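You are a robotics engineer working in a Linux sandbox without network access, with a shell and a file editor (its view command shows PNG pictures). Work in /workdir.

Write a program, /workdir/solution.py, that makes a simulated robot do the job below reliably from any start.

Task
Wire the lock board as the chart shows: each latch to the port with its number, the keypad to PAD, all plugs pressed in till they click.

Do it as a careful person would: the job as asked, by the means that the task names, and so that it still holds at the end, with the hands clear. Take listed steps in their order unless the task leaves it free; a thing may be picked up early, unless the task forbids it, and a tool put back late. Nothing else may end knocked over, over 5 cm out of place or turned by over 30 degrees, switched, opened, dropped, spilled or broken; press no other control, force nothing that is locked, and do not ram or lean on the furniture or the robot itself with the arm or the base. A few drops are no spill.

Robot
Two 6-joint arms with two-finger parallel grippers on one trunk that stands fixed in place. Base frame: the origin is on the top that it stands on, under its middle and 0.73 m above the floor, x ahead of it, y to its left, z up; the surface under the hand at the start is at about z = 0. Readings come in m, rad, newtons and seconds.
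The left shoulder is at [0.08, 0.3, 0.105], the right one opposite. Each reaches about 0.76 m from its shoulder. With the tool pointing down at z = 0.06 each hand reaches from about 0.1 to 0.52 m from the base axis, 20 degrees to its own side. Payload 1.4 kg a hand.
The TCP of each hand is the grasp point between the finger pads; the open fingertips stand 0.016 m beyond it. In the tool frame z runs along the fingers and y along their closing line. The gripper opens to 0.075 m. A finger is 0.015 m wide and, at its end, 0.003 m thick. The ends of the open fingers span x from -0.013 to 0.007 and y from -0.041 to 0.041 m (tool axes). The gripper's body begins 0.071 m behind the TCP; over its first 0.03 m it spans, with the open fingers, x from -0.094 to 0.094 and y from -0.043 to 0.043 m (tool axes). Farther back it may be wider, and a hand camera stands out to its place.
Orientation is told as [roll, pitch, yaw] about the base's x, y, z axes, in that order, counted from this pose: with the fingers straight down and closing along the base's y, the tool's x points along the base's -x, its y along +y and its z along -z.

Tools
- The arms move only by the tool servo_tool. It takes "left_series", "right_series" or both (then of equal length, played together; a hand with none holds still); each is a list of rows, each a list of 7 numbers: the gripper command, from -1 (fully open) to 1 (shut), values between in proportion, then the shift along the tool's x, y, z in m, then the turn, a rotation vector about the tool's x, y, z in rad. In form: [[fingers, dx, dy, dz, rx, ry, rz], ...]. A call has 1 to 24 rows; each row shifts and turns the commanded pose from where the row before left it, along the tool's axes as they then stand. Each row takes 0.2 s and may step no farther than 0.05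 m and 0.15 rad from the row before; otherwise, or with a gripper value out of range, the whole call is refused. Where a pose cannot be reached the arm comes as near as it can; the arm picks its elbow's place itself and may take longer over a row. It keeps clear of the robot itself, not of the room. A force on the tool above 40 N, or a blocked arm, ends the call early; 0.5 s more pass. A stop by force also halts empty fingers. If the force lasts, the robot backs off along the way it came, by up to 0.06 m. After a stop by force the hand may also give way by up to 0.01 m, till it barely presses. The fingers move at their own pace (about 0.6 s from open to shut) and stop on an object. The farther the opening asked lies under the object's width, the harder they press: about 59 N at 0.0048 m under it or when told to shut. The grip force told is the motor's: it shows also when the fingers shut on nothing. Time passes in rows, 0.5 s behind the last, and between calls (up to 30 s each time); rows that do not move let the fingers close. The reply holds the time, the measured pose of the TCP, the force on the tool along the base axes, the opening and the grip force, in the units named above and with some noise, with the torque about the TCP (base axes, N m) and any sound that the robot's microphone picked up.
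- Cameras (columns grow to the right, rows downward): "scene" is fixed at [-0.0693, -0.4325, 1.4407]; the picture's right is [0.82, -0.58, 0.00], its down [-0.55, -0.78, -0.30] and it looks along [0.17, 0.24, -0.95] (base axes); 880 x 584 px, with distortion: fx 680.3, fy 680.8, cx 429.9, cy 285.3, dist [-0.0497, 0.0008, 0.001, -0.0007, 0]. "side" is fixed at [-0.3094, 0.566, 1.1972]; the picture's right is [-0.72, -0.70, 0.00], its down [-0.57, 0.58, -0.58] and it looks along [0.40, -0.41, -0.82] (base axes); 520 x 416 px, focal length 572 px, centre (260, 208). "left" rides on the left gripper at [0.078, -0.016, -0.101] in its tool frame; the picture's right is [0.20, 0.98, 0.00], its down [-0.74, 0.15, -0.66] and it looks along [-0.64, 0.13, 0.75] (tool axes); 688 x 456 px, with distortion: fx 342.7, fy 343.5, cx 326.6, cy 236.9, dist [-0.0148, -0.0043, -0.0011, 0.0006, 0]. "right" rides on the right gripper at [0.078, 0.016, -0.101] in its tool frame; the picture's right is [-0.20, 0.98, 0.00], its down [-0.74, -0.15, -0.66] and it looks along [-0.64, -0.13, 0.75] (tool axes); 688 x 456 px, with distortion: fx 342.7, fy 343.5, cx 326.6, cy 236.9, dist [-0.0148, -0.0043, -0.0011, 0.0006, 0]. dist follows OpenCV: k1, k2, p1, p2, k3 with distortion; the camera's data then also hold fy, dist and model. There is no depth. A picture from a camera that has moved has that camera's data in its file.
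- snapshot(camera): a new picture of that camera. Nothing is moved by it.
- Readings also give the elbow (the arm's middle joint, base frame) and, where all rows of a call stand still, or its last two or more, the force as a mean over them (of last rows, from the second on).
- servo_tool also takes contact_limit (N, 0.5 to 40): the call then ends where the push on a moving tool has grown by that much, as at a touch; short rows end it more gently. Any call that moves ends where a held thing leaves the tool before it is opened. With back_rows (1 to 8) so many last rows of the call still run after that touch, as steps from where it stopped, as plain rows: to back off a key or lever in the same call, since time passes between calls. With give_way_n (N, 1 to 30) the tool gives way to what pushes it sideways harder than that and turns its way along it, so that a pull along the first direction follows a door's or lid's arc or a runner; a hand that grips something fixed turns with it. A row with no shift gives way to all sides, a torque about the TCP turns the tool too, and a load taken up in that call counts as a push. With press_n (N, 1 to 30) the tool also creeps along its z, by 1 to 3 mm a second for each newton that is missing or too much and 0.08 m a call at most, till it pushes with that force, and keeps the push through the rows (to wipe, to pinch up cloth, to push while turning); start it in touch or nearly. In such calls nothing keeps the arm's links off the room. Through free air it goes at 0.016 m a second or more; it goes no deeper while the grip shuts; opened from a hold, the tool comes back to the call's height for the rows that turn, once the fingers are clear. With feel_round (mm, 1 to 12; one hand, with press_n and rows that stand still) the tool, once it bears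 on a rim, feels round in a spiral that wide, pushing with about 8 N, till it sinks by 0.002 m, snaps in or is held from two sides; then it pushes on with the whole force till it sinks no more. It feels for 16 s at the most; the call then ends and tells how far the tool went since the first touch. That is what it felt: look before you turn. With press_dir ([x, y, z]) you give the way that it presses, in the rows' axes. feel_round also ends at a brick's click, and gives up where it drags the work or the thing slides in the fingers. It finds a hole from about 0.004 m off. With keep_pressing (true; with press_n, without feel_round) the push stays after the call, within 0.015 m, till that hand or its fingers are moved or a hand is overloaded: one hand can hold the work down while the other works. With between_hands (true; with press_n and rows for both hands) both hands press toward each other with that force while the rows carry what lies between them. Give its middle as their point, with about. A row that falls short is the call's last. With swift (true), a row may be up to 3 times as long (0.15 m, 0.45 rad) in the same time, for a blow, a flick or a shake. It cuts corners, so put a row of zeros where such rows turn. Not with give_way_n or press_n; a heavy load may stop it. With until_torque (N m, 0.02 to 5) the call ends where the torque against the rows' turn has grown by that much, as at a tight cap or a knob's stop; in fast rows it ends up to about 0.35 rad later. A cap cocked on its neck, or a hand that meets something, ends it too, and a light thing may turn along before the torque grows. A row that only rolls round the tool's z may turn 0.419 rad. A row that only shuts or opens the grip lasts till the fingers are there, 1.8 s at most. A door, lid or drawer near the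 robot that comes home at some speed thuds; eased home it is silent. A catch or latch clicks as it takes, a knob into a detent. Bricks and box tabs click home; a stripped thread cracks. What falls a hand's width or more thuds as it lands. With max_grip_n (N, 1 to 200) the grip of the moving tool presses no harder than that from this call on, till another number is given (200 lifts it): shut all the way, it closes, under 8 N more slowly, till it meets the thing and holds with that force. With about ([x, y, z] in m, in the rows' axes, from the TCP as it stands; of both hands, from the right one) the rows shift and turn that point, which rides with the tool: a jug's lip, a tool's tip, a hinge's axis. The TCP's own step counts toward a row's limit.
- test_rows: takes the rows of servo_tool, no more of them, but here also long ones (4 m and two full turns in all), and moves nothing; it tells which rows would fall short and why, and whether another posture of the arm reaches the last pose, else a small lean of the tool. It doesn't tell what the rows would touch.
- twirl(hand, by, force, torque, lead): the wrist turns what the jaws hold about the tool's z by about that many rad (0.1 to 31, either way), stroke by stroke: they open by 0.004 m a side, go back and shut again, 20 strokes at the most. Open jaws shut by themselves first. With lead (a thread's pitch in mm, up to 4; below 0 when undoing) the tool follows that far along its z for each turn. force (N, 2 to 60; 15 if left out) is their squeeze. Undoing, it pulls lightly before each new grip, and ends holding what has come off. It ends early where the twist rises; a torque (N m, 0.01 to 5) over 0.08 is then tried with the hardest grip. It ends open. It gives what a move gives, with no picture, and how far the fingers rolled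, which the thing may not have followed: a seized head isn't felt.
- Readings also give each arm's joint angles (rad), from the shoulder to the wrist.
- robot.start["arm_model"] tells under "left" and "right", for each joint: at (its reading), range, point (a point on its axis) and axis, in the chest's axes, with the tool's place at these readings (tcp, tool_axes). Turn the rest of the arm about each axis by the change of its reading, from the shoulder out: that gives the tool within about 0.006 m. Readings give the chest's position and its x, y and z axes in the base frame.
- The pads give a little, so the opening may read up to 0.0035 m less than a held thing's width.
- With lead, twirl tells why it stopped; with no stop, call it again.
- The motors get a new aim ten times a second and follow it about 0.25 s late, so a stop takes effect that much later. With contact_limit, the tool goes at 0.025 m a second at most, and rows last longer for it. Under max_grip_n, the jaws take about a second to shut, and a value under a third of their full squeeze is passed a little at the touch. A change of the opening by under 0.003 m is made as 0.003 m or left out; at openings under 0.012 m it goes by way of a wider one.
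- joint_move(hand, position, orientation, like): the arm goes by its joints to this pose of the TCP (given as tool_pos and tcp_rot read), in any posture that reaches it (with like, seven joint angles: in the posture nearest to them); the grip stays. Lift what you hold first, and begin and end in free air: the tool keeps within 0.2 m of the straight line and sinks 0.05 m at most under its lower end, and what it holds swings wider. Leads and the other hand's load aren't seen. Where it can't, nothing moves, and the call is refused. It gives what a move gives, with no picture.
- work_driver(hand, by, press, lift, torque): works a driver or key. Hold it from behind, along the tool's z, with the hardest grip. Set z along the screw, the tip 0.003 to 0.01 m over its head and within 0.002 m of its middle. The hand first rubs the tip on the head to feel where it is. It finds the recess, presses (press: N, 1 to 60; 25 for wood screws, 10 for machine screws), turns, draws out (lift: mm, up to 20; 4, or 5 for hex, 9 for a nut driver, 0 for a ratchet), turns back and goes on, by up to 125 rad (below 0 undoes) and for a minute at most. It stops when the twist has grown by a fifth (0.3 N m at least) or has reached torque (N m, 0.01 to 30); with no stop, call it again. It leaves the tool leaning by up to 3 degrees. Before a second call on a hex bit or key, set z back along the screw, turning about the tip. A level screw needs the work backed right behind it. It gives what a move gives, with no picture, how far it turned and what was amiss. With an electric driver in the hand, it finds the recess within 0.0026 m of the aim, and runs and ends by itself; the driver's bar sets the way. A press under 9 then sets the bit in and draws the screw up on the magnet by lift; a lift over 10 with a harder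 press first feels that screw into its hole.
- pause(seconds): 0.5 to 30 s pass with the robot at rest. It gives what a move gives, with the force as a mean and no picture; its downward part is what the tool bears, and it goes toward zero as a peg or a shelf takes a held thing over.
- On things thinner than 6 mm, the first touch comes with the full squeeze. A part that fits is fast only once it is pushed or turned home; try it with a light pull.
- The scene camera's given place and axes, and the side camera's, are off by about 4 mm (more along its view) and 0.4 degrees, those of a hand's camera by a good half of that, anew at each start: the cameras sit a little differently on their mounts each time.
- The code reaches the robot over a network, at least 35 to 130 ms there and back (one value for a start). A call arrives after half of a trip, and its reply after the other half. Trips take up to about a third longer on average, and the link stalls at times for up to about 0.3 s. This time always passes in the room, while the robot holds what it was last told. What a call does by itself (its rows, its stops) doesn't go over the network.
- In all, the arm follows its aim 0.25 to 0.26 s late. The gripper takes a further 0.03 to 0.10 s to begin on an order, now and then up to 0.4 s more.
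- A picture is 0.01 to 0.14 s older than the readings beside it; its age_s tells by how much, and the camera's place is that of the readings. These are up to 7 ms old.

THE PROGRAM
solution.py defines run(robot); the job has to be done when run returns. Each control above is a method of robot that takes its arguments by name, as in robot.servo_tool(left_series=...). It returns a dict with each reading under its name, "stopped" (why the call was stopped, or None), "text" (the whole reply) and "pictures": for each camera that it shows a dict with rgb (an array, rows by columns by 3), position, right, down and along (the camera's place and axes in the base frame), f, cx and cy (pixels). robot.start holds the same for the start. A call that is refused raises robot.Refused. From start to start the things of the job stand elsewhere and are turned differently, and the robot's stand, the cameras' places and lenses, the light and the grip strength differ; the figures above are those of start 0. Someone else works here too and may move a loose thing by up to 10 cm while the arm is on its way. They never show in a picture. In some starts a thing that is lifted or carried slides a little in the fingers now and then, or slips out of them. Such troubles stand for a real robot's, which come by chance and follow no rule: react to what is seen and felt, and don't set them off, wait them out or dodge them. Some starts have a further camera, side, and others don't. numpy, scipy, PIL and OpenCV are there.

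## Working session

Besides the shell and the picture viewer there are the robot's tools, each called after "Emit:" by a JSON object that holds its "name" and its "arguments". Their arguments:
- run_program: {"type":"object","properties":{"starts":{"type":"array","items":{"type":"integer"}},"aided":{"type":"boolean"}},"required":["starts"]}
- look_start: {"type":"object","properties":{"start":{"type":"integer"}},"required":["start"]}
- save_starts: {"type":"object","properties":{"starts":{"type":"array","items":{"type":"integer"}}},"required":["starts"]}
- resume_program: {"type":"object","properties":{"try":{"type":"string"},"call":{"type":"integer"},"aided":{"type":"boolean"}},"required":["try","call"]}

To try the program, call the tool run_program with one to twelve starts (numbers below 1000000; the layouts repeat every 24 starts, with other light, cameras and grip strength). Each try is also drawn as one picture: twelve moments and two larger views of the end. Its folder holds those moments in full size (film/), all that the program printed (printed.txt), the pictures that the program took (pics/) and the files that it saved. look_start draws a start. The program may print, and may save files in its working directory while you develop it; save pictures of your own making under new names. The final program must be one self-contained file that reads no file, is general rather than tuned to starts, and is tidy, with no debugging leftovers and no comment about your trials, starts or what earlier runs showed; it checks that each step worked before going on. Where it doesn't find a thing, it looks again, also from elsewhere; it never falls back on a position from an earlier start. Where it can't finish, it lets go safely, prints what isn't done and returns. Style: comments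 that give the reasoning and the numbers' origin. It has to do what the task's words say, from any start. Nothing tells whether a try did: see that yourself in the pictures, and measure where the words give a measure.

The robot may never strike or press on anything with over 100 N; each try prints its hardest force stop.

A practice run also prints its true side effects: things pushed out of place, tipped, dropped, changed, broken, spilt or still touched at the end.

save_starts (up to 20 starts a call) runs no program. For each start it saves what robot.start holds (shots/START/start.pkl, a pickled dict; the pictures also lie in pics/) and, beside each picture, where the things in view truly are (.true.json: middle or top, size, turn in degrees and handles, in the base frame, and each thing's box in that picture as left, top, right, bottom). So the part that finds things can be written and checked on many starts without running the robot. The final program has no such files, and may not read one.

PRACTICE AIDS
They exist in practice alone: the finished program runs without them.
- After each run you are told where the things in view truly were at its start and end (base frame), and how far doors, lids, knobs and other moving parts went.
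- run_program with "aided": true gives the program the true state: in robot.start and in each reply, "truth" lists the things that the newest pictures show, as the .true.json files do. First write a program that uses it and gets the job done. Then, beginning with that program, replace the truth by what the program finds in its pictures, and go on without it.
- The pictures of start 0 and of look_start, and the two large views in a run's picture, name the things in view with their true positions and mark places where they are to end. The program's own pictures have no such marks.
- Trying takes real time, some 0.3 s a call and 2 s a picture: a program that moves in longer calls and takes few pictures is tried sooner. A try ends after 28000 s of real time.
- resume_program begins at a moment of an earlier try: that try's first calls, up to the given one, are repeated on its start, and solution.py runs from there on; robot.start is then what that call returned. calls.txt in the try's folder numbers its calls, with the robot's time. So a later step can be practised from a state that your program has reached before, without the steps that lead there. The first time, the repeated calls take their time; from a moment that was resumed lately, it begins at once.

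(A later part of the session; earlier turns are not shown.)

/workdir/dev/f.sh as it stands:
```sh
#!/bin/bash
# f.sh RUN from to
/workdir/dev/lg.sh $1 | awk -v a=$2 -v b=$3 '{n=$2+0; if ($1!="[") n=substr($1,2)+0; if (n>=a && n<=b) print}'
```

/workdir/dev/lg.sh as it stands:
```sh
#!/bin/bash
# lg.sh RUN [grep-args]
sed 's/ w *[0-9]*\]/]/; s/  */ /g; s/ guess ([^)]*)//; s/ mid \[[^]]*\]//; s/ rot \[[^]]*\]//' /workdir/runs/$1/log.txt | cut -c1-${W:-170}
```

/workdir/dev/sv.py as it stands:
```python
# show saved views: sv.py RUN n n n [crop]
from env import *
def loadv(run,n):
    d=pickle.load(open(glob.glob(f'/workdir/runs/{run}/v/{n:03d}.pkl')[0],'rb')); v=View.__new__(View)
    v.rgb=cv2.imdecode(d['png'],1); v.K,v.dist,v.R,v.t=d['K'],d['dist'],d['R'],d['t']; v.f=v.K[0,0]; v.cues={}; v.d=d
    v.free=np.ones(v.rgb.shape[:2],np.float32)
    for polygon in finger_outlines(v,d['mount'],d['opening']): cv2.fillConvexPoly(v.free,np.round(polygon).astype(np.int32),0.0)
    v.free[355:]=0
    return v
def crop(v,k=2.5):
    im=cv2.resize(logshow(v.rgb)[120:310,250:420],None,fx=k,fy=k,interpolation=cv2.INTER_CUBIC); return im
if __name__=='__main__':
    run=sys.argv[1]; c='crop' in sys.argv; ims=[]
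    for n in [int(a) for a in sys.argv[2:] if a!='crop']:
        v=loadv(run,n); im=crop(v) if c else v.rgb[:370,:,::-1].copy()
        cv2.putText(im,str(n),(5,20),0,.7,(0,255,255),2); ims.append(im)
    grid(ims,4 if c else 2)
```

View /workdir/dev/t.png

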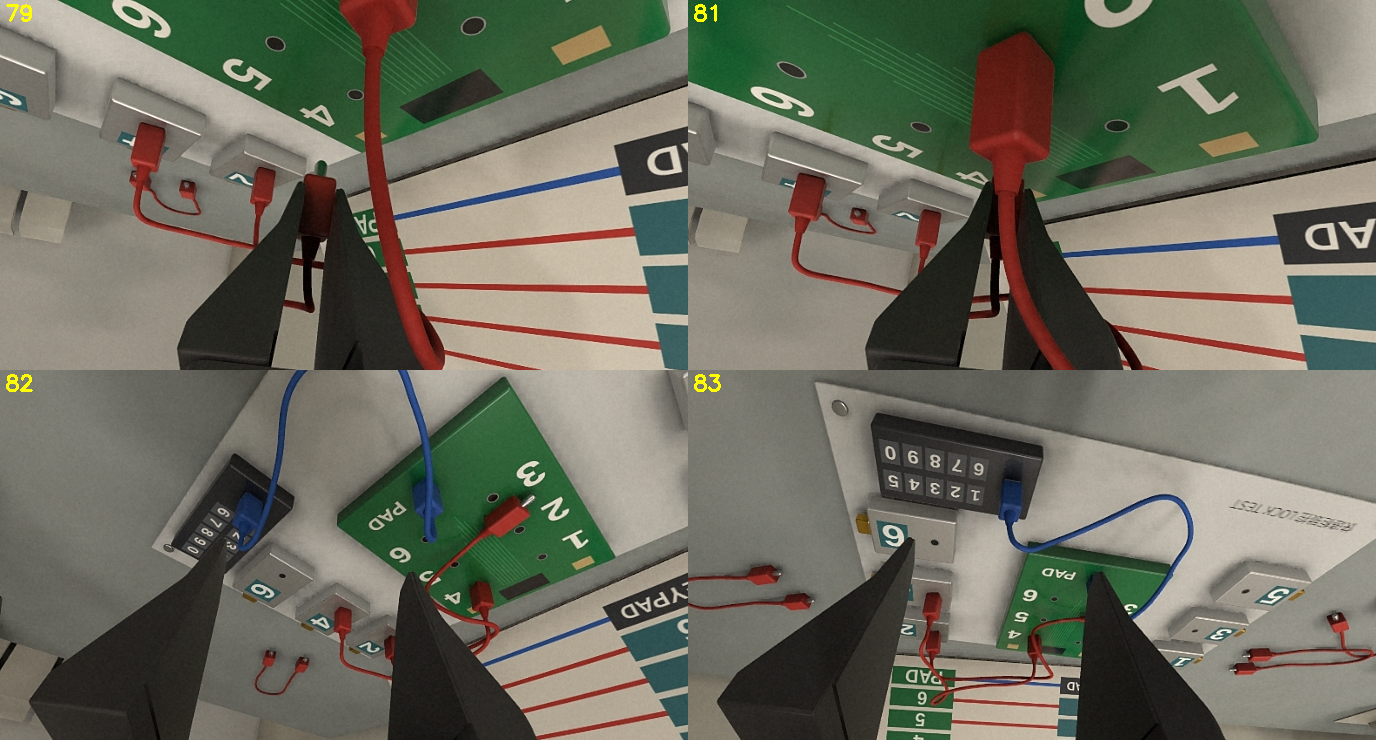

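```bash
cd /workdir/dev; W=200 ./f.sh 044_start113 28 80 | grep -v "held (" ; cat ../src/40_arm.py | sed -n 1,256p
```

```text
[ 28 49.2] settled off [ 0.5 1.4 -0.1]
[ 29 50.5] bear [ 0. -4.4 0. ] aim [-112. -142.4 10.7] got [-109.2 -140.9 6.9] F [2.8 9.3 1.5]
[ 31 51.5] v9 right [-112. -134.2 59.4] f-91 t-19 r-0 marks 25 d[-0.2 -0.2 -0.5] 
[ 35 61.5] INSERT keypad (x-3.6 y-0.0 z13.0 a33) facing 270
[ 37 65.7] v10 right [-153.1 -106.4 83.8] f-90 t-33 r-0 marks 26 d[-2. 0.8 0.5] 
[ 38 68.9] land [-149.8 -97.1 18.9] F [ 2.2 1.3 10.3]
[ 39 68.9] v11 right [-147.6 -107.3 53.1] f-90 t-36 r0 marks 23 d[ 2.1 -0.3 0.1] TIP [-147.8 -97.5 18.9]
[ 39 68.9] GAUGED (x-3.1 y-0.1 z14.7 a36) tip [-147.6 -96.4 18. ]
[ 40 72.4] land [-165.3 -97.5 13.4] F [-1.6 -2.6 3.5]
[ 41 72.4] v12 right [-164.9 -109.5 48.1] f-90 t-37 r0 marks 22 d[ 0.5 -0.6 -0.3] TIP [-164.9 -98.1 13.1]
[ 42 74.5] bear [ -0. -0. -18.] aim [-165. -97. 6.] got [-165.7 -99.9 6.3] F [-0.6 -3.4 23.8]
[ 43 76.2] bear [ -0. -0. -26.] aim [-165. -97. 6.] got [-168.1 -104.7 -2.3] F [-2.9 -7.1 26.3]
[ 46 79.1] v13 right [-165.6 -110.5 58.5] f-90 t-36 r0 marks 22 d[-2. 0.7 -1.5] 
[ 47 82.4] land [-178.2 -98.3 17.4] F [-2.3 -6. 4.3]
[ 48 82.4] v14 right [-176.1 -109.2 53.3] f-90 t-36 r0 marks 13 d[ 2. -0.6 1.6] TIP [-176.2 -98.8 19. ]
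[ 48 82.4] GAUGED (x-2.9 y-0.1 z14.8 a36) tip [-176.1 -98.2 18. ]
[ 49 85.7] land [-165.3 -97.8 14.6] F [2.3 2.1 7.3]
[ 50 85.7] v15 right [-165.2 -108.7 50.2] f-90 t-36 r0 marks 20 d[ 0.3 -0.1 0.2] TIP [-165.1 -97.9 14.9]
[ 51 88.0] bear [ -0. -0. -18.] aim [-165. -97. 6.] got [-164.2 -100.3 4.4] F [-2. -3.1 21.4]
[ 52 89.8] bear [ -0. -0. -26.] aim [-165. -97. 6.] got [-168.2 -104.3 -4.2] F [-2.2 -6. 25.3]
[ 55 92.7] v16 right [-165.1 -108.7 42.4] f-90 t-36 r-0 marks 17 d[-2. 0.6 -2.5] 
[ 56 95.9] land [-163.4 -99.6 7.6] F [-0.2 3.5 6.8]
[ 57 95.9] v17 right [-163.5 -106.6 43.5] f-89 t-32 r2 marks 21 d[-1.7 1. 1.3] TIP [-165.2 -98.6 8.9]
[ 57 95.9] GAUGED (x-1.7 y0.7 z5.8 a37) tip [-165.4 -104.1 14.7]
[ 58 99.1] land [-165.7 -104.2 14.2] F [-0.6 -0.6 5.8]
[ 59 99.1] v18 right [-164.4 -108.7 43.1] f-90 t-36 r1 marks 20 d[ 0. -0.1 0.2] TIP [-165.6 -104.3 14.4]
[ 60 102.4] land [-167.5 -103.4 14. ] F [-3.1 -7. 4.4]
[ 61 102.4] v19 right [-164.6 -108.6 43. ] f-90 t-36 r1 marks 19 d[ 1.9 -0.8 0.3] TIP [-165.6 -104.2 14.3]
[ 62 105.5] land [-165.7 -103.9 13.9] F [ 1.3 -0.5 10.5]
[ 63 105.5] v20 right [-164.6 -108.3 42.4] f-90 t-36 r0 marks 21 d[ 0.2 -0.4 -0.2] TIP [-165.5 -104.2 13.7]
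[ 64 108.5] land [-165.8 -104. 13.3] F [-2.1 -6.5 9.1]
[ 65 108.5] v21 right [-164.7 -108.5 42.2] f-90 t-36 r0 marks 20 d[ 0.3 -0.2 0.1] TIP [-165.4 -104.2 13.5]
[ 66 111.6] !! servo_tool heard snap stopped None
[ 66 111.6] land [-165.5 -103.7 12.6] F [-0.2 -6.7 11. ]
[ 67 111.6] v22 right [-164.7 -108.3 41.6] f-90 t-36 r0 marks 19 d[ 0.1 -0.4 0.2] TIP [-165.4 -104.1 12.9]
[ 68 114.7] land [-165.8 -103.5 12.4] F [-1.1 -8. 10.6]
[ 69 114.7] v23 right [-164.7 -108.3 40.7] f-90 t-36 r0 marks 21 d[ 0.4 -0.5 -0.4] TIP [-165.4 -104.1 12. ]
[ 70 117.8] land [-165.6 -103.7 11.7] F [ -2.5 -10.8 14.7]
[ 71 117.8] v24 right [-164.6 -108.4 40.5] f-90 t-36 r0 marks 19 d[ 0.2 -0.3 0.1] TIP [-165.4 -104. 11.8]
[ 72 120.9] land [-165.9 -103.7 12. ] F [-0.9 -8.9 16.9]
[ 73 120.9] v25 right [-164.5 -108.2 40.6] f-91 t-36 r0 marks 20 d[ 0.4 -0.3 -0.1] TIP [-165.4 -104. 11.8]
[ 74 124.0] land [-165.6 -103.7 11.6] F [ -3.3 -15. 16.9]
[ 75 124.0] v26 right [-164.6 -108.4 40.5] f-90 t-36 r0 marks 21 d[ 0.2 -0.2 0.2] TIP [-165.4 -104. 11.8]
[ 76 125.9] RECOVER <run_path>.Setback: the plug does not click into keypad
[ 78 131.6] !! servo_tool heard pop stopped None
# ---------------------------------------------------------------------------
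# An arm that learns where it truly is
# ---------------------------------------------------------------------------

# How far each joint trails its command while it moves (rad), and how stiff it is (N m / rad);
# both fitted to the joints' readings against their commands.
FRICTION = np.array([0.0045, 0.012, 0.0, 0.007, 0.010, 0.008, 0.008])
STIFFNESS = np.array([80, 80, np.inf, 80, 20, 20, 20])
SPRING = 300                              # N/m: about what these come to at the fingertips
# The unknowns between readings and truth, with their spread: six joint offsets, the give of
# shoulder and elbow with reach, the plate's place, and a small rest (shift, turn) that holds
# only near the pose where it was seen.
ERROR_SPREAD = np.array([0.03, 0.02, 0.02, 0.04, 0.04, 0.05, 0.03, 0.03, 0.012, 0.012, 0.001,
                         0.001, 0.001, 0.001, 0.005, 0.005, 0.005])
LOCAL = slice(11, 17)
FULL_OPENING = 0.075


class Setback(Exception):
    """A step did not work out; the job goes on from what is then seen."""


class Arm:
    def __init__(self, robot, hand):
        self.robot, self.hand = robot, hand
        self.mount, self.mount_measured = camera_mount(hand), False
        self.error, self.cov = np.zeros(len(ERROR_SPREAD)), np.diag(ERROR_SPREAD ** 2)
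        self.grip = -1.0
        self.heard = ""
        self.q = None
        self.read(robot.start)
        self.command = self.q                   # the joint angles last commanded
        self.open_view = self.masked(robot.start["pictures"][hand])     # what the open fingers leave free

    # -- where the hand is

    def read(self, reply):
        h = self.hand
        R = Rotation.from_euler("xyz", reply[h + "_tcp_rot"]).as_matrix() @ TOOL_DOWN
        # The pose is read more finely than the joints.
        q = inverse(h, np.array(reply[h + "_tool_pos"]), R)
        coarse = np.array(reply[h + "_joint angles"])
        q = q if q is not None and np.abs(q - coarse).max() < 0.02 else coarse
        if self.q is not None:
            kept = np.ones(len(self.error))
            kept[LOCAL] = np.exp(-norm(q - self.q) / 0.6)
            self.error *= kept
            self.cov = self.cov * np.outer(kept, kept) + np.diag((1 - kept ** 2) * ERROR_SPREAD ** 2)
        self.q = q
        self.opening = reply[h + "_grip_width"]
        self.span = self.opening + reply[h + "_grasp_force"] / 59000     # the pads give by 1 mm for 59 N
        self.heard += str(reply.get("heard", ""))
        self.reply = reply
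        return reply

    def true_pose(self, q, error=None):
        error = self.error if error is None else error
        _, _, (shoulder, elbow, _, wrist) = forward(self.hand, q)
        offset = np.array([*error[:2], 0.0, *error[2:6]])
        offset[1] += error[6] * (np.hypot(*(wrist - shoulder)[:2]) - 0.3)
        offset[3] += error[7] * (np.hypot(*(wrist - elbow)[:2]) - 0.25)
        p, R, _ = forward(self.hand, q + offset)
        return p + error[8:11] + error[11:14], rot(error[14:17]) @ R

    @property
    def pose(self):
        return self.true_pose(self.q)

    def at(self, point):
        """Where a point that rides with the tool is."""
        p, R = self.pose
        return p + R @ point

    def joints_for(self, p, R, rounds=3):
        """The readings at which the tool truly has this pose; None if the arm is too short."""
        aim_p, aim_R = p, R
        for _ in range(rounds):
            q = inverse(self.hand, aim_p, aim_R)
            if q is None:
                return None
            got_p, got_R = self.true_pose(q)
            aim_p, aim_R = aim_p + p - got_p, R @ got_R.T @ aim_R
        return inverse(self.hand, aim_p, aim_R)

    def camera_pose(self, error=None):
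        p, R = self.true_pose(self.q, error)
        return R @ self.mount[0], p + R @ self.mount[1]

    def filtered(self, misfit, noise, loose):
        """The error and its covariance after a measurement; misfits beyond `loose` fade out."""
        x, prior = self.error.copy(), np.linalg.inv(self.cov)
        for scale in (8 * loose, 4 * loose, 2 * loose, loose, loose):
            e, J = misfit(x), slope(misfit, x, 1e-4)
            w = 1 / (noise ** 2 * (1 + (e / scale) ** 2) ** 2)
            information = prior + J.T @ (J * w[:, None])
            x -= np.linalg.solve(information, J.T @ (w * e) + prior @ (x - self.error))
        return x, np.linalg.inv(information)

    def picture(self):
        return self.masked(self.robot.snapshot(camera=self.hand)["pictures"][self.hand])

    def masked(self, picture):
        """The picture as a View from the camera's true place, with the hand's own parts masked."""
        if not self.mount_measured and self.opening > 0.03:
            place = measure_mount(View(picture), self.mount, self.opening)
            if place is not None:
                self.mount, self.mount_measured = (self.mount[0], place), True
        view = View(picture).seen_from(self.camera_pose())
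        for polygon in finger_outlines(view, self.mount, self.opening):
            cv2.fillConvexPoly(view.free, np.round(polygon).astype(np.int32), 0.0)
        view.free[355:] = 0                     # the gripper's rails fill the picture's foot
        return view

    def sight_plate(self, view, plate):
        """Correct the arm's error by the plate's landmarks; gives how many of them agree."""
        def centre(error):
            p, R = self.true_pose(self.q, error)
            return p + R[:, 2] * max(p[2], 0.0)

        if view.shows([plate.point(x, y) for x, y, _, _ in MARKS]).sum() < 3:
            return 0
        J = slope(centre, self.error, 1e-4)
        doubt = 1000 * np.sqrt(np.trace(J @ self.cov @ J.T))
        error, cov, agree = self.error, self.cov, 0
        if doubt > 8:
            _, seen = search_plate(view, plate.origin, (0.07, 0.07), plate.yaw)
            points, pixels = seen.marks_in(view, 9.0)
            points = plate.point(*seen.local(points).T)
        else:
            points, pixels = plate.marks_in(view, 3 * doubt + 3)
        for final in (False, True):
            if len(points) < 3:
                agree = 0
                break

            def misfit(x):
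                return (view.project(points, self.camera_pose(x)) - pixels).ravel()

            error, cov = self.filtered(misfit, 0.3, 1.5)
            agree = int((np.linalg.norm(misfit(error).reshape(-1, 2), axis=1) < 1.2).sum())
            if not final:
                view.R, view.t = self.camera_pose(error)
                points, pixels = plate.marks_in(view, 2.4)
        if agree >= (3 if doubt <= 8 else 7):
            self.error, self.cov = error, cov
        else:
            agree = 0
        view.R, view.t = self.camera_pose()
        return agree

    # -- moving

    def send(self, joints, **options):
        """Command these joint angles in turn, in rows within the servo's limits."""
        rows = []
        last_p, last_R, _ = forward(self.hand, self.command)
        for q in np.clip(joints, Q_LOW + 0.002, Q_HIGH - 0.002):
            p, R, _ = forward(self.hand, q)
            turn = rot_vector(last_R.T @ R)
            n = int(max(norm(p - last_p) / 0.049, norm(turn) / 0.148)) + 1
            rows += [[float(v) for v in (self.grip, *(last_R @ rot(turn * k / n)).T @ (p - last_p) / n, *turn / n)]
                     for k in range(n)]
            last_p, last_R, self.command = p, R, q
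        for i in range(0, len(rows), 24):
            try:
                reply = self.read(self.robot.servo_tool(**{self.hand + "_series": rows[i:i + 24]}, **options))
                stopped, short = reply["stopped"], "out of reach" in reply["text"]
            except self.robot.Refused as why:
                stopped, short = why, False
            if stopped or short:
                missed = norm(self.command - self.q) > 0.1 or i + 24 < len(rows)
                self.rebase()
                if stopped or missed:
                    raise Setback(f"the {self.hand} arm was stopped: {stopped or 'out of reach'}")

    def rebase(self):
        """Make the commanded pose known again, by a joint move to where the arm is."""
        self.command = np.clip(self.q, Q_LOW + 0.01, Q_HIGH - 0.01)
        p, R, _ = forward(self.hand, self.command)
        angles = Rotation.from_matrix(R @ TOOL_DOWN).as_euler("xyz")
        self.read(self.robot.joint_move(hand=self.hand, position=p.tolist(), orientation=angles.tolist(),
                                        like=self.command.tolist()))

    def open_to(self, width):
        """The fingers' opening from the next move on; 0 shuts them."""
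        self.grip = 1 - 2 * width / FULL_OPENING

    def wait(self, rows=1, **options):
        self.send([self.command] * rows, **options)

    def check_reach(self, joints):
        if min(map(joint_margin, joints)) < -0.05:
            raise Setback(f"the {self.hand} arm does not reach")

    def through(self, joints, **options):
        """Follow joint waypoints, each joint led by its friction so that it arrives."""
        self.check_reach(joints)
        commands, last, lead = [], self.q, np.clip(self.command - self.q, -2.5 * FRICTION, 2.5 * FRICTION)
        for q in joints:
            way, moving = np.sign(q - last), np.abs(q - last) > 0.0012
            # A joint that already pulls the right way keeps the lead that it has shown to need.
            lead = np.where(moving, way * np.where(way * lead > 0.7 * FRICTION, way * lead, FRICTION), lead)
            last = np.where(moving, q, last)
            commands.append(q + lead)
        self.send(commands, **options)

    def move(self, *poses, step=0.03, **options):
        """Go in straight lines through `poses`, by `step` in a row at most."""
        joints, (last_p, last_R) = [], self.pose
        for p, R in poses:
            turn = rot_vector(R @ last_R.T)
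            n = int(max(norm(p - last_p) / step, norm(turn) / 0.125)) + 1
            joints += [self.joints_for(last_p + (p - last_p) * k / n, rot(turn * k / n) @ last_R)
                       for k in range(1, n + 1)]
            last_p, last_R = p, R
        self.through(joints, **options)

    def settle(self, pose, point, tolerance, tries):
        """Nudge the joints until the tool's `point` is within the tolerance of its aim."""
        for _ in range(tries):
            if norm((pose[0] + pose[1] @ point - self.at(point)) * [1, 1, 0.6]) < tolerance:
                break
            self.move(pose)

    def spring(self, q, point, force):
        """How far beyond `q` the soft joints have to be commanded for `point` to push with `force`."""
        def place(q):
            p, R, _ = forward(self.hand, q)
            return p + R @ point

        return force @ slope(place, q, 1e-4) / STIFFNESS

    def bear(self, poses, point, force, rows=2):
        """Go through poses at which `point` pushes with `force`."""
        joints = [self.joints_for(*pose) for pose in poses]
        self.check_reach(joints)
        lead = self.spring(joints[-1], point, force) + FRICTION * np.tanh((joints[-1] - self.q) / 0.002)
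        self.ramp([q + lead for q in joints], [rows] * len(joints))

    def relax(self):
        self.ramp([self.q], [2])

    def ramp(self, stops, rows):
        self.send([q for a, b, n in zip([self.command, *stops], stops, rows) for q in np.linspace(a, b, n + 1)[1:]])

    def land(self, q, descent, point):
        """Lift `point` and stand it down with 3.5 N about where the joint angles `q` put it.

        `descent` is the joints' way for the last 14 mm down. Every joint comes from the same side
        each time, from beyond its play of 0.01 rad, so the point misses by the same each time.
        """
        way = np.where(descent < 0, -1, 1) * (FRICTION > 0)
        lead, run_up = way * FRICTION, way * np.maximum(np.abs(descent), 0.015)
        over = q - 0.3 * descent + lead
        self.ramp([self.q - 0.7 * descent - lead, q - run_up - lead, over, over, q + 0.2 * descent + lead,
                   q + 0.2 * descent + lead + self.spring(q, point, -3.5 * UP)], [2, 2, 3, 1, 2, 1])
```

```bash
cd /workdir/dev; cat leads.py; grep -n "WIRING" -A3 ../src/20_plate.py; for r in 039 041 043; do python3 leads.py $r | cut -c1-230; done
```

```text
# one line per lead with trouble: sequence of events
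import re,glob,sys,collections
tot=collections.Counter()
for f in sorted(sum([glob.glob(f'/workdir/runs/{a}*/log.txt') for a in sys.argv[1:]],[])):
    ev=collections.defaultdict(list); call={}
    for b in re.split(r'(?m)^(?=.*=== CONNECT)',open(f).read())[1:]:
        m=re.match(r'\[ *(\d+) .*=== CONNECT (red|blue) (latch \d|port \d|PAD|keypad) ',b)
        if not m: continue
        k=m[3][-1] if m[2]=='red' else 'b'; call.setdefault(k,m[1])
        e=re.search(r'  END [rb]\[ *(\S+) +(\S+) ',b); s=''
        if 'END None' in b: s='None'
        elif e: s=f'({float(e[1]):.0f},{float(e[2]):.0f})'
        if 'LAYOUT' in b:
            c=re.search(r'best of 1: (\S+)',b); s+='LO'+(f'[{c[1]}]' if e and c else '')
        elif 'LAYING [' in b: s+='L'
        l=re.search(r'LAYING \[ *(\S+) +(\S+) ',b)
        if l: s+=f'>{float(l[1]):.0f},{float(l[2]):.0f}'
        if b.count('pop')>('LAYOUT' in b): s+='POP'
        r=re.search(r'RECOVER.*Setback: (.*)',b)
        if r:
            t=r[1]; s+='!'+next((n for n,w in (('grip','hold no'),('gone','no longer'),('click','click'),('asheld','as it is held'),('aslies','as it lies'),('left','left the tool'),('force','force on'),('reach','reach'),('sits','sits badly'),('holds','holds the')) if w in t),t)
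            tot[s.split('!')[1]]+=1
        ev[k].append(s or '.')
    for k,v in ev.items():
        tot['leads']+=1; tot['first L' if v[0].startswith('L') else 'first drag']+=1
        if len(v)>2 or "POP" in "".join(v):
            tot['trouble L' if v[0].startswith('L') else 'trouble drag']+=1
            print(f[14:25].replace('_start','/'),k,call[k],' '.join(v)[:600])
print(tot)
145:WIRING = [("blue", "keypad", "PAD")] + [("red", f"latch {n}", f"port {n}") for n in (2, 4, 6, 1, 3, 5)]
146:OTHER_END = {a: b for _, *ends in WIRING for a, b in (ends, ends[::-1])}
147-# Boxes as centre x, y and half sizes.
148-PLATE_BOX = (-48, 0, 155, 225)
149-BOARD_BOX = (-9, 0, 95, 70)
039/49 b 3 !force . (-127,-223)
039/49 2 139 !asheld . (25,-226)
039/49 4 358 L>-80,-270 (-77,-290)!asheld (-78,-230)!left (-73,-229)LO[16.1]>-80,-270 LO>-80,-270 (-6,-230)POP (28,-88)!aslies (27,-89)LO[17.1]>-140,-50!force !grip !grip !gone . (5,-249)
039/49 3 1041 !left . (-121,286)LO[14.6]>-40,270!grip (-121,289)
039/50 2 98 . (54,-256)LO[13.6]>0,-310 (36,-311)
039/50 4 234 . (-197,-216)!grip (-198,-211)
039/50 1 409 . (40,230)LO[17.0]>-80,270 (-27,275)
039/51 b 3 !reach !the right arm was stopped: stopped in row 7 (right hand): the arm was blocked (forearm on something outside); the commanded pose is now the measured one !force !the right arm was stopped: stopped in row 2 (right
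039/51 6 676 . (28,-227)!gone (15,-230)POP (-82,-95)
039/51 5 1003 . (58,284)!click (41,265)
039/52 b 3 !the right arm was stopped: stopped in row 18 (right hand): the arm was blocked (forearm on something outside); the commanded pose is now the measured one !holds !the right arm was stopped: stopped in row 3 (right hand)
039/52 4 348 . (43,-225)!reach (11,-245)
039/52 6 441 . (-37,-321)LO[13.6]>-180,-250 (-153,-282)
039/52 5 752 . (72,279)!click (37,240)LO[14.0]>-160,290 (-122,334)
039/54 b 3 . (-123,-228)LO[inf]>-160,50 (-120,59)!aslies (-119,61)!click LO>-160,50!grip (-149,55)!asheld (-149,90)!grip (-128,103)!force LO>-200,10!grip (-128,104)
039/54 2 297 . (-14,-235)LO[13.2]>-40,-310 (-11,-329)
039/54 3 717 . (-187,214) (-165,138)!grip (-158,140)!grip LO>-160,50 (-167,-14)
039/54 5 801 POP!holds . (20,287)LO[14.1]>-160,290 (-149,314)!holds (-117,272)!holds LO>-160,290 (-141,239)
039/55 b 3 . (-63,-204)LO[21.5]>-160,50 (-67,18)!left (-19,97)!left LO>-160,50 (-149,-41)
039/55 5 674 . (32,303)LO[13.8]>-160,290 (-162,347)
039/56 b 3 . (-42,-224)!grip (-40,-224)LO[13.5]>-160,50 (-124,41)
039/59 6 268 . (-135,-234)!asheld (-102,-241)
039/60 b 3 . (-4,-226)LO[inf]>-160,50 (-133,110)!click (-127,88)
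039/60 2 224 . (-6,-244)LO[15.2]>-40,-310 (2,-283)
039/64 6 259 . (-121,-237)!asheld (-10,-248)
039/64 3 604 . (-52,230)!asheld (-39,215)
039/64 5 786 . (-118,232)!grip (-117,232)LO[16.7]>-100,270 (-65,262)
039/66 b 3 . (-187,-304)!click NoneLO>-260,-30 (-218,-41)
039/68 b 3 !sits . (1,-212)
039/68 4 189 !asheld !left . (-100,-242)
039/68 6 416 . (8,-101)!asheld (-2,-105)!holds (8,43)!gone LO>-60,-290 (-24,-306)
Counter({'leads': 84, 'first drag': 80, 'trouble drag': 30, 'grip': 11, 'asheld': 9, 'click': 9, 'holds': 6, 'left': 5, 'reach': 5, 'force': 4, 'first L': 4, 'gone': 3, 'aslies': 2, 'trouble L': 1, 'the right arm was stopped: stop
041/27 b 3 . (-115,-228)LO[21.3]>-160,50 (-212,-72)
041/27 6 303 . (37,-228)!aslies (37,-231)!gone (38,-232)LO[15.2]>-180,-250 LO>-180,-250 (-141,-280)
041/27 5 630 . (57,284)!left (9,15)!gone (-55,100)
041/28 2 119 . (4,-122)LO[13.6]>-20,-270 (-1,-275)
041/28 4 230 !grip . (21,-193)LO[inf]>-140,-290 (-117,-308)
041/33 4 190 . (-197,-216)!grip (-196,-215)!asheld (-179,-212)
041/33 3 484 . (47,262)!aslies (47,263)!aslies (47,262)LO[13.3]>-60,270 LO>-60,270 (-54,262)
041/37 b 3 . (-190,-210)LO[13.8]>-160,50 (-123,25)
041/37 2 129 . (-6,-235) (13,15)
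041/37 4 212 . (-196,-253)!reach (-176,-245)
041/37 6 315 . (61,-248)POP (-129,-22)!grip (-127,-18)
041/39 2 93 . (110,-281)LO[13.2]>-40,-270 (-27,-283)
041/39 6 280 !aslies . (-103,-242)
041/41 4 211 !gone . (-146,-259)
041/41 3 489 . (-195,216) (-126,58)!force (-126,57)!force LO>-60,270 (13,230)
041/41 5 576 . (30,275)POP
041/43 4 200 . (-16,-228)!gone (-20,-231)LO[15.4]>-80,-270!click . (16,-252)
041/44 4 184 . (-61,-232)!aslies (102,-255)
041/44 6 336 !gone !aslies . (2,-222)
041/44 5 625 . (-136,231)!asheld (-138,237)!grip (-130,224)
041/45 2 99 . (31,-241)LO[13.8]>40,-270 (96,-285)
041/45 4 204 . (-62,-277)!click (-10,-231)LO[17.4]>-60,-270 (-27,-295)
041/45 5 667 . (32,287)LO[13.8]>-160,290 (-164,317)
041/46 4 166 !force . (-100,-236)!grip (-97,-241)
041/46 5 524 . (14,282)LO[13.5]>-160,290!force . (-136,208)!force (-145,210)!force LO>-160,270 (-93,233)!left (-92,270)!click (-96,275)!gone LO>-160,290 (-109,279)
041/47 2 100 !reach . (6,-247)
041/47 3 476 . (-198,222)!grip (-197,217)!grip (-196,217)!grip LO>-80,270 (-31,326)
041/48 b 3 . (-133,-322)LO[14.0]>-260,30 (-188,56)
041/48 6 316 . (-7,-233)!grip (6,-275)
041/48 5 595 . (71,234)LO[13.0]>-100,270 (-27,240)
Counter({'leads': 84, 'first drag': 76, 'trouble drag': 30, 'grip': 9, 'first L': 8, 'aslies': 6, 'gone': 6, 'force': 6, 'click': 3, 'left': 2, 'asheld': 2, 'reach': 2})
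043/70 2 87 . (40,-213)LO[16.7]>0,-270 (25,-300)
043/70 6 324 !gone . NoneLO>-180,-250 NoneLO>-160,-250 (-123,-225)!grip LO>-260,-230 NoneLO>-260,-230 NoneLO>-240,-270!grip NoneLO>-240,-270!grip . LO>-240,-270 NoneLO>-260,-230 NoneLO>-260,-230!grip NoneLO>-260,-230 LO>-260,-230!
043/72 3 439 . (-120,225)LO[13.2]>-160,50 (-120,27)!grip (-112,24)LO[inf]>-60,270 LO>-160,50 (-141,18)
043/72 5 643 . (60,231)POP!click !gone !gone !gone !gone !gone !gone !gone !gone !gone !gone !gone . NoneLO>-140,90POP NoneLO>-140,90!force
043/73 b 3 . (-125,-225)LO[16.4]>-160,50 (-95,93)
043/73 6 286 . (-57,-168)LO[inf]>-180,-250!grip L>-180,-250 (-163,-247)
043/73 3 553 !gone . (29,237)
043/73 5 647 !gone !reach !reach !grip !gone !gone !aslies !gone !gone !gone !gone !reach !gone !gone
043/74 2 96 L>0,-310 (-19,-314)LO[14.0]>0,-310 (45,-345)
043/74 4 240 . (36,-249) (29,-73)
043/74 6 344 !asheld . (-68,-241)
043/77 6 300 . (-18,-275) (-60,-84)!gone (-45,-83)LO[13.4]>-160,-10 LO>-160,-10 NoneLO>-180,90 (-83,-85)!grip (-94,-93)!holds LO>-180,90 (-118,74)!sits (-133,69)
043/77 5 565 . (101,258)LO[13.2]>-240,230 (-209,263)POP
043/78 b 3 . (-138,-205)LO[21.4]>-160,50 (-122,41)!click (-120,34)
043/78 2 206 . (-20,-234)LO[13.8]>-40,-310 (-11,-327)
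043/78 3 598 . (-194,216)!grip (-194,215)!grip (-194,216)LO[14.5]>-140,270 LO>-140,270!grip . (-2,169)!gone NoneLO>-60,270 (1,304)!gone LO>-60,270 (-18,339)!reach (-11,343)!grip (2,355)!left LO>-140,270
043/79 2 95 !asheld . (-38,-223)
043/79 4 231 . (-1,-253)LO[22.7]>-80,-270 (-28,-254)
043/79 1 457 . (46,231)!asheld (37,230)
043/80 b 3 . (-76,-223)!aslies (-76,-223)
043/83 b 3 !reach . (-178,-297)!click (-186,-255)!asheld (-181,-255)
043/88 5 576 . (-113,233)!grip (-111,233)LO[15.7]>-100,270 (-45,249)
043/90 b 3 . (-179,-329)LO[16.0]>-260,-30 (-242,12)
043/90 5 541 . (-103,279)!click (-80,247)
043/92 b 3 . (-42,-241)!grip (-36,-249)LO[16.4]>-260,-30 (-241,8)!click LO>-260,-30 (-245,-4)
Counter({'leads': 80, 'first drag': 78, 'gone': 25, 'trouble drag': 24, 'grip': 14, 'click': 5, 'reach': 5, 'asheld': 4, 'force': 2, 'aslies': 2, 'first L': 2, 'trouble L': 1, 'holds': 1, 'sits': 1, 'left': 1})
```

```bash
cd /workdir/dev; W=165 ./f.sh 044_start117 574 830 | grep -v "held (\|  hang \|rise \|settled\|plugs (\|cp source" | cut -c1-150 | head -150
```

```text
[ 574 921.1] === CONNECT red latch 5 port 5
[ 574 921.1] best of 2: 11.0 r[-10. 314.3 9.2] hd-91 tl90 y0.0 q0.91 left [ -9.9 316.5 17.9] f-91 t-5 r0
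[ 576 926.5] v151 left [-12.2 306.9 76. ] f-91 t-6 r0 marks 0 d[0. 0. 0.] 
[ 576 926.5] track r[ -6.5 316.6 9.5] hd-91 tl89 y0.0 q0.95 TRUE[-23.2 314.1 6. ] hd-91 tl90
[ 576 926.5] grasp 9.2 [ -6.3 318.7 18.3] f-91 t-6 r1 (x3.0 y0.0 z8.5 a95) 0.032
[ 578 928.5] v152 left [ -8.8 316. 30.5] f-91 t-6 r1 marks 0 d[0. 0. 0.] 
[ 578 928.5] track r[ -8. 317.7 8.8] hd-91 tl89 y0.0 q0.80 TRUE[-23.2 314.1 6. ] hd-91 tl90
[ 584 935.1] v153 left [ -8.5 316.3 57.3] f-91 t-4 r1 marks 0 d[0. 0. 0.] 
[ 584 935.1] hang [-240. 270. 2.] True
[ 584 935.1] best of 1: 10.5 r[-240. 270. 9.] hd140 tl90 y0.0 q1.00 left [-234.5 265.3 16.8] f140 t35 r0
[ 584 935.1] hang [-200. 310. 2.] True
[ 584 935.1] best of 1: 10.4 r[-200. 310. 9.] hd123 tl90 y0.0 q1.00 left [-196.1 303.9 16.8] f123 t35 r0
[ 584 935.1] hang [-140. 270. 2.] True
[ 584 935.1] best of 1: 9.2 r[-140. 270. 9.] hd109 tl90 y0.0 q1.00 left [-137.6 263.2 16.8] f109 t35 r0
[ 584 935.1] hang [-140. 330. 2.] True
[ 584 935.1] best of 1: 11.1 r[-140. 330. 9.] hd103 tl90 y0.0 q1.00 left [-138.4 323. 16.8] f103 t35 r0
[ 584 935.1] hang [-260. 210. 2.] False
[ 584 935.1] hang [-220. 150. 2.] False
[ 584 935.1] hang [-80. 290. 2.] True
[ 584 935.1] best of 1: 11.6 r[-80. 290. 9.] hd83 tl90 y0.0 q1.00 left [-80.2 283.2 17.4] f95 t24 r6
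[ 584 935.1] hang [-260. 70. 2.] False
[ 584 935.1] LAYING [-140. 270. 2.]
[ 584 935.1] TURN (x1.2 y0.1 z8.4 a93) -> 25 at [-35.5 202. 18. ] way [ 0. -1. 0.] tilts [-41. -20.]
[ 586 945.1] v154 left [-36.6 218.1 48.5] f-90 t-41 r-0 marks 0 d[0. 0. 0.] 
[ 590 950.3] bear [ 0. -4. 0.] aim [-35.5 194.1 16.2] got [-36.1 191.8 13.4] F [-0.9 2.1 -2.5]
[ 592 951.3] v155 left [-34.8 206.7 51. ] f-90 t-39 r0 marks 0 d[0. 0. 0.] 
[ 596 955.9] bear [ 0. -3.3 0. ] aim [-35.5 193.9 14.6] got [-36.4 195.4 11.5] F [-0.2 2.2 0.1]
[ 598 956.9] v156 left [-38. 203.7 54. ] f-90 t-30 r1 marks 0 d[0. 0. 0.] 
[ 601 960.7] bear [ 0. -3.8 0. ] aim [-35.5 197.7 12.2] got [-35.1 198.6 9.7] F [-2.8 0.8 -1.5]
[ 603 961.7] v157 left [-35.1 201.2 52.8] f-91 t-26 r0 marks 3 d[ 0.1 -0.3 -1.2] 
[ 605 964.7] bear [ 0. -4. 0.] aim [-35.5 194.5 11.7] got [-35.7 192.5 10.1] F [-4.3 0.6 0. ]
[ 607 965.7] v158 left [-36.5 194.3 53.6] f-91 t-21 r1 marks 4 d[-0.1 -0.1 -0.1] 
[ 611 974.8] INSERT latch 5 (x-7.3 y-0.1 z12.0 a29) facing 255
[ 613 978.1] v159 left [-94.9 133. 74.6] f-105 t-28 r0 marks 3 d[ 0.1 0.4 -0.3] 
[ 614 981.2] land [-89.8 144.6 17.7] F [-1.8 -2. 9. ]
[ 615 981.2] v160 left [-93. 133.2 47.2] f-105 t-26 r0 marks 0 d[0. 0. 0.] TIP [-89.8 144.6 17.7]
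[ 615 981.2] GAUGED (x-5.3 y-0.3 z10.6 a29) tip [-90.5 141.3 18. ]
[ 616 984.4] land [-95.6 148.5 18.2] F [-1.2 -2.9 8.8]
[ 617 984.4] v161 left [-98.7 139.4 47. ] f-105 t-29 r-1 marks 0 d[0. 0. 0.] TIP [-95.6 148.5 18.2]
[ 618 987.5] land [-97.4 149.9 18. ] F [ 1.6 -2.2 10.8]
[ 619 987.5] v162 left [-100.3 139.6 47.7] f-106 t-29 r-0 marks 3 d[-0. -1. 0.9] TIP [-97.4 148.9 18.9]
[ 620 990.5] land [-97.2 152. 19.1] F [-0.9 -2.5 10.2]
[ 621 990.5] v163 left [-99.9 142.3 47.8] f-105 t-29 r-0 marks 3 d[ 0.1 -0.4 -0.1] TIP [-97.1 151.6 19. ]
[ 622 993.5] land [-98.5 148.8 18.9] F [ 1.2 -3. 10.1]
[ 623 993.5] v164 left [-101.1 139.7 47.4] f-105 t-29 r-0 marks 3 d[ 0.3 0.3 -0.2] TIP [-98.2 149.1 18.7]
[ 624 996.5] land [-98.8 146.1 16.3] F [ 0.1 -0.1 6.6]
[ 625 996.5] v165 left [-101.5 136.9 45.1] f-105 t-29 r0 marks 0 d[0. 0. 0.] TIP [-98.8 146.1 16.3]
[ 626 998.5] !! servo_tool heard snap stopped None
[ 626 998.5] bear [ -0. -0. -18.] aim [-98. 150. 9.] got [-100. 145.1 6.6] F [-0.5 -3.4 22.8]
[ 630 1003.1] === CONNECT red port 5 latch 5
[ 632 1005.4] v166 left [-158. 176.4 155.3] f-150 t-15 r-0 marks 5 d[-0.7 0.4 -0.1] 
[ 634 1010.7] v167 left [-147.6 236.3 159.8] f-30 t30 r-0 marks 0 d[0. 0. 0.] 
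[ 634 1010.7] trace [-140.4 329.4 9.6] 0.43; last [-143.2 311. -0.4] zmax 74
[ 634 1010.7] END r[-140.4 329.4 9.6] hd78 tl93 y1.0 q0.91
[ 634 1010.7] best of 1: 13.7 r[-140.4 329.4 9.6] hd78 tl93 y1.0 q0.91 left [-142.9 320.8 16.7] f-103 t-28 r-4
[ 636 1016.6] v168 left [-152. 293.1 64.7] f-103 t-28 r-5 marks 0 d[0. 0. 0.] 
[ 636 1016.6] track r[-139.2 330.8 9.4] hd77 tl92 y1.0 q0.93 TRUE[-155.2 330.1 7. ] hd90 tl90
[ 636 1016.6] grasp 9.0 [-141.3 322.1 16.7] f-103 t-27 r-1 (x-4.6 y0.0 z10.5 a-65) 0.032
[ 638 1018.3] v169 left [-144.4 310.7 28.4] f-104 t-27 r-0 marks 0 d[0. 0. 0.] 
[ 638 1018.3] track r[-140.5 333. 9.3] hd77 tl92 y1.0 q0.87 TRUE[-155.2 330.1 7. ] hd90 tl90
[ 641 1021.5] bear [ 1.4 1.9 -0.5] aim [-141.2 329.8 7.6] got [-144.8 323.3 9.5] F [-1.1 -4.4 5.3]
[ 645 1026.0] v170 left [-137.4 328.8 66.6] f-103 t-29 r-2 marks 0 d[0. 0. 0.] 
[ 645 1026.0] TURN (x4.7 y0.3 z10.7 a-63 n) -> 5 at [-80. 70. 18.] way [ 0. -1. 0.] tilts [ 10.8 -10. ]
[ 647 1031.8] v171 left [-81.7 81.5 50.9] f90 t10 r-0 marks 4 d[ 0.2 -0.2 0.1] 
[ 651 1036.9] bear [ 0. -4. 0.] aim [-80. 63. 12.7] got [-84.1 66.9 12. ] F [-0.2 4.8 -2.2]
[ 653 1037.9] v172 left [-85. 78.5 52.8] f90 t10 r-0 marks 4 d[ 0.8 -0.2 0.1] 
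[ 655 1041.0] bear [ 0. -5.2 0. ] aim [-80. 63.7 11.4] got [-81.6 67.5 11.5] F [ 2.3 4.5 -1.1]
[ 657 1042.0] v173 left [-83.8 78.4 52.2] f89 t9 r-0 marks 4 d[0.1 0. 0.1] 
[ 660 1046.3] bear [ 0. -6.3 0. ] aim [-80. 64.1 10.8] got [-81.4 64.5 11.1] F [-3.9 4.7 -3.5]
[ 662 1047.3] v174 left [-83.6 74.2 51.5] f89 t7 r0 marks 5 d[ 0.3 0.2 -0.5] 
[ 665 1051.3] bear [ 0. -6.4 0. ] aim [-80. 61.7 11.6] got [-80.8 58.5 11.6] F [ 3.3 2.1 -1. ]
[ 667 1052.3] v175 left [-83.1 64.2 51.9] f89 t1 r0 marks 6 d[ 0. -1. -0.6] 
[ 668 1053.6] RECOVER <run_path>.Setback: the plug can't be pushed in as it is held
[ 674 1064.7] === CONNECT red port 5 latch 5
[ 676 1067.0] v176 left [-160.6 176.5 151.9] f-150 t-15 r-0 marks 4 d[-1.1 2. -0.7] 
[ 678 1071.7] v177 left [-117. 159.8 156.5] f90 t30 r-1 marks 4 d[ 0.4 -0.4 -0.2] 
[ 678 1071.7] trace [-156.2 302.6 12.9] 52.27; last [ 53.9 92.4 154.5] zmax 175
[ 678 1071.7] END r[-156.2 302.6 12.9] hd-117 tl115 y0.9 q0.96
[ 678 1071.7] best of 1: inf
[ 678 1071.7] LAYOUT latch 5 port 5
[ 678 1071.7] best of 1: 1.6 r[-98. 150. 31.] hd0 tl0 y0.0 q1.00 left [-101.6 151. 39.9] f165 t-15 r0
[ 678 1071.7] hang [-240. 270. 2.] True
[ 678 1071.7] best of 1: 9.9 r[-240. 270. 9.] hd140 tl90 y0.0 q1.00 left [-234.5 265.3 16.8] f140 t35 r0
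[ 678 1071.7] hang [-200. 310. 2.] True
[ 678 1071.7] best of 1: 9.8 r[-200. 310. 9.] hd123 tl90 y0.0 q1.00 left [-196.1 303.9 16.8] f123 t35 r0
[ 678 1071.7] hang [-140. 270. 2.] True
[ 678 1071.7] best of 1: 9.3 r[-140. 270. 9.] hd109 tl90 y0.0 q1.00 left [-138.4 265.3 16.5] f109 t15 r0
[ 678 1071.7] hang [-140. 330. 2.] True
[ 678 1071.7] best of 1: 14.7 r[-140. 330. 9.] hd103 tl90 y0.0 q1.00 left [-138.4 323. 16.8] f103 t35 r0
[ 678 1071.7] hang [-260. 210. 2.] False
[ 678 1071.7] hang [-220. 150. 2.] False
[ 678 1071.7] hang [-80. 290. 2.] True
[ 678 1071.7] best of 1: 13.5 r[-80. 290. 9.] hd83 tl90 y0.0 q1.00 left [-79.3 284.7 18.5] f110 t13 r7
[ 678 1071.7] hang [-260. 70. 2.] False
[ 678 1071.7] LAYING [-140. 270. 2.]
[ 680 1091.9] v178 left [-116. 151.5 91.2] f165 t-15 r-0 marks 7 d[ 0.2 -0.3 0.1] 
[ 680 1091.9] track r[-98. 150. 31.] hd0 tl0 y0.0 q1.00 TRUE[-114.3 149.2 30. ] hd-105 tl1
[ 680 1091.9] grasp 1.4 [-101.6 151. 39.9] f165 t-15 r0 (x-1.3 y0.0 z9.5 a15) 0.032
[ 682 1093.7] v179 left [-107.8 151.2 54.4] f165 t-15 r-0 marks 5 d[-0.3 0.7 -0.3] 
[ 682 1093.7] track r[-98. 150. 31.] hd0 tl0 y0.0 q1.00 TRUE[-114.3 149.2 29.9] hd-105 tl1
[ 688 1103.1] !! servo_tool heard pop stopped None
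[ 688 1103.1] bear [ 0. 0. 10.] aim [-98. 150. 21.] got [-87.9 152.9 37.6] F [4.2 0.6 0.4]
[ 690 1104.0] v180 left [-94.3 151.3 88.8] f165 t-17 r2 marks 9 d[ 0.2 -0.2 0.1] 
[ 691 1107.9] !! servo_tool heard pop, pop stopped None
[ 693 1112.4] INSERT latch 5 (x-0.9 y0.2 z7.0 a19 n) facing 255
[ 695 1116.8] v181 left [-91.9 141.8 74. ] f-105 t-18 r0 marks 4 d[-0.5 0.1 0.3] 
[ 696 1120.0] land [-89.5 144.2 17.9] F [-1. -1.3 9.2]
[ 697 1120.0] v182 left [-89.4 140.7 45.7] f-105 t-18 r-0 marks 3 d[ 0.7 -1. -0.1] TIP [-88.8 143.2 17.8]
[ 697 1120.0] GAUGED (x-0.3 y0.1 z6.1 a16 n) tip [-88.7 143.4 18. ]
[ 698 1123.2] land [-97.6 149.3 15.8] F [ 0.7 -1.8 7.2]
[ 699 1123.2] v183 left [-98.6 147.7 43.5] f-105 t-16 r-0 marks 3 d[-0.4 0.2 -0.1] TIP [-98.1 149.5 15.7]
[ 700 1125.1] !! servo_tool heard snap stopped stopped in row 6 (left hand): the force on the tool passed its limit at 40 N (the readings are from aft
[ 705 1130.6] === CONNECT inspect
[ 707 1134.3] v184 left [-174.7 -50.9 150.1] f150 t-15 r0 marks 22 d[0.6 0.5 1.2] 
[ 709 1136.5] v185 left [-61.9 -35.8 159.5] f150 t-30 r-0 marks 11 d[-0.3 -0.5 0.6] 
[ 711 1138.8] v186 left [-113. 82.9 149.5] f180 t-15 r-1 marks 14 d[ 0.3 -0.4 0.2] 
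[ 713 1141.1] v187 left [-121.8 80.5 163. ] f-150 t-30 r0 marks 12 d[-0.5 1. 0.8] 
[ 715 1143.2] v188 left [-41.2 97. 147.1] f-120 t-15 r0 marks 5 d[ 0.6 -0.3 -0.2] 
[ 717 1145.4] v189 left [-88.2 -4.2 150.6] f-150 t-15 r-0 marks 10 d[-0.3 1.4 0.7] 
[ 719 1148.3] v190 left [-92.4 49. 149.7] f150 t-15 r-0 marks 15 d[-0.1 -0.3 0.2] 
[ 721 1150.7] v191 left [-90.4 98.8 129.9] f120 t-30 r-0 marks 18 d[-0.2 -0.4 -0.3] 
[ 721 1150.7] RAISED {}
[ 721 1150.7] === CONNECT red port 5 latch 5
[ 723 1154.4] v192 left [-116.5 165. 159.2] f91 t30 r-0 marks 4 d[ 0.7 -0.2 -0.2] 
[ 725 1158.7] v193 left [-168. 205.7 153.1] f180 t-15 r-0 marks 11 d[-0.8 0. -0.2] 
[ 725 1158.7] trace [-119.1 248.7 8.7] 0.76; [-170.2 239.6 7.2] 0.89; last [-128.5 174. 15.2] zmax 106
[ 727 1163.3] v194 left [-155.8 147.8 138.7] f-120 t-15 r0 marks 4 d[-0.5 0.2 0.4] 
[ 727 1163.3] trace [-214.4 291.4 8.9] 0.58; [-118.4 246.6 9.8] 0.86; [-169.9 238. 9. ] 1.05; last [-219.7 279.4 2.9] zmax 64
[ 729 1169.4] v195 left [-161.1 230.3 149. ] f-30 t15 r1 marks 0 d[0. 0. 0.] 
[ 729 1169.4] trace [-212.1 292.5 9.8] 0.61; [-115.3 250. 7.7] 0.96; [-167.9 240. 7.9] 1.08; last [-219.9 276.7 2.3] zmax 66
[ 731 1175.0] v196 left [-148. 136.5 119.2] f-90 t-30 r0 marks 0 d[0. 0. 0.] 
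[ 731 1175.0] trace [-212.5 288.2 9.5] 0.57; [-168.7 236.3 8.8] 0.93; [-117.2 244.9 9.2] 1.08; last [-221.5 289.1 -0.5] zmax 73
[ 733 1179.1] v197 left [-210.3 106.4 149.8] f-120 t-30 r0 marks 4 d[-0.7 0.7 1.5] 
[ 733 1179.1] trace [-214.8 288.9 9.5] 0.57; [-171.1 235.6 9.7] 1.01; [-119.2 245.9 9.3] 1.16; last [-221.6 288.7 2.4] zmax 73
[ 733 1179.1] END None
[ 733 1179.1] best of 0: inf
[ 733 1179.1] LAYOUT latch 5 port 5
[ 733 1179.1] best of 1: 1.6 r[-98. 150. 31.] hd0 tl0 y0.0 q1.00 left [-101.6 151. 39.9] f165 t-15 r0
[ 733 1179.1] hang [-140. 330. 2.] True
[ 733 1179.1] best of 1: 10.7 r[-140. 330. 9.] hd103 tl90 y0.0 q1.00 left [-138.4 323. 16.8] f103 t35 r0
[ 733 1179.1] hang [-80. 310. 2.] True
[ 733 1179.1] best of 1: 12.3 r[-80. 310. 9.] hd84 tl90 y0.0 q1.00 left [-79.2 304.7 18.5] f111 t13 r7
[ 733 1179.1] hang [-20. 290. 2.] True
[ 733 1179.1] best of 1: 12.7 r[-20. 290. 9.] hd61 tl90 y0.0 q1.00 left [-24.2 282.5 16.6] f-119 t-25 r-0
[ 733 1179.1] hang [-260. 230. 2.] True
[ 733 1179.1] best of 1: 10.0 r[-260. 230. 9.] hd154 tl90 y0.0 q1.00 left [-255.5 227.8 16.5] f154 t15 r0
[ 733 1179.1] hang [-220. 150. 2.] False
[ 733 1179.1] hang [-260. 70. 2.] False
[ 733 1179.1] hang [-220. 10. 2.] False
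[ 733 1179.1] hang [-200. 70. 2.] False
```

```bash
cd /workdir/dev; W=165 ./f.sh 044_start117 645 668 | grep "held (" | cut -c1-130; python3 sv.py 044_start117 166 175 176 177 180 181
```

```text
[ 645 1026.0] held (x4.7 y0.3 z10.7 a-63 n) q0.92 span 13.9 tip [-132.2 351.3 55.7] TRUE[-153.2 328.1 52. ] hd-114 tl90
[ 647 1031.8] held (x4.7 y0.1 z10.8 a-63 n) q0.76 span 13.9 tip [-81.6 70.4 27.9] TRUE[-98.2 87.1 41. ] hd0 tl52
[ 653 1037.9] held (x5.7 y0.3 z10.0 a-57 n) q0.80 span 13.9 tip [-84.8 69.8 29. ] TRUE[-101.2 84.1 43. ] hd0 tl46
[ 657 1042.0] held (x6.2 y0.4 z9.7 a-54 n) q0.81 span 13.9 tip [-83.7 70.8 27.9] TRUE[-100.2 85.1 43. ] hd-1 tl44
[ 662 1047.3] held (x9.1 y0.3 z9.1 a-45 n) q0.74 span 13.8 tip [-83.3 70.9 26.2] TRUE[-99.2 83.1 43.9] hd-1 tl37
[ 667 1052.3] held (x14.0 y0.0 z3.7 a-19 n) q0.68 span 13.8 tip [-82.9 71.4 27.5] TRUE[-99.2 77.1 47.9] hd-1 tl17
```

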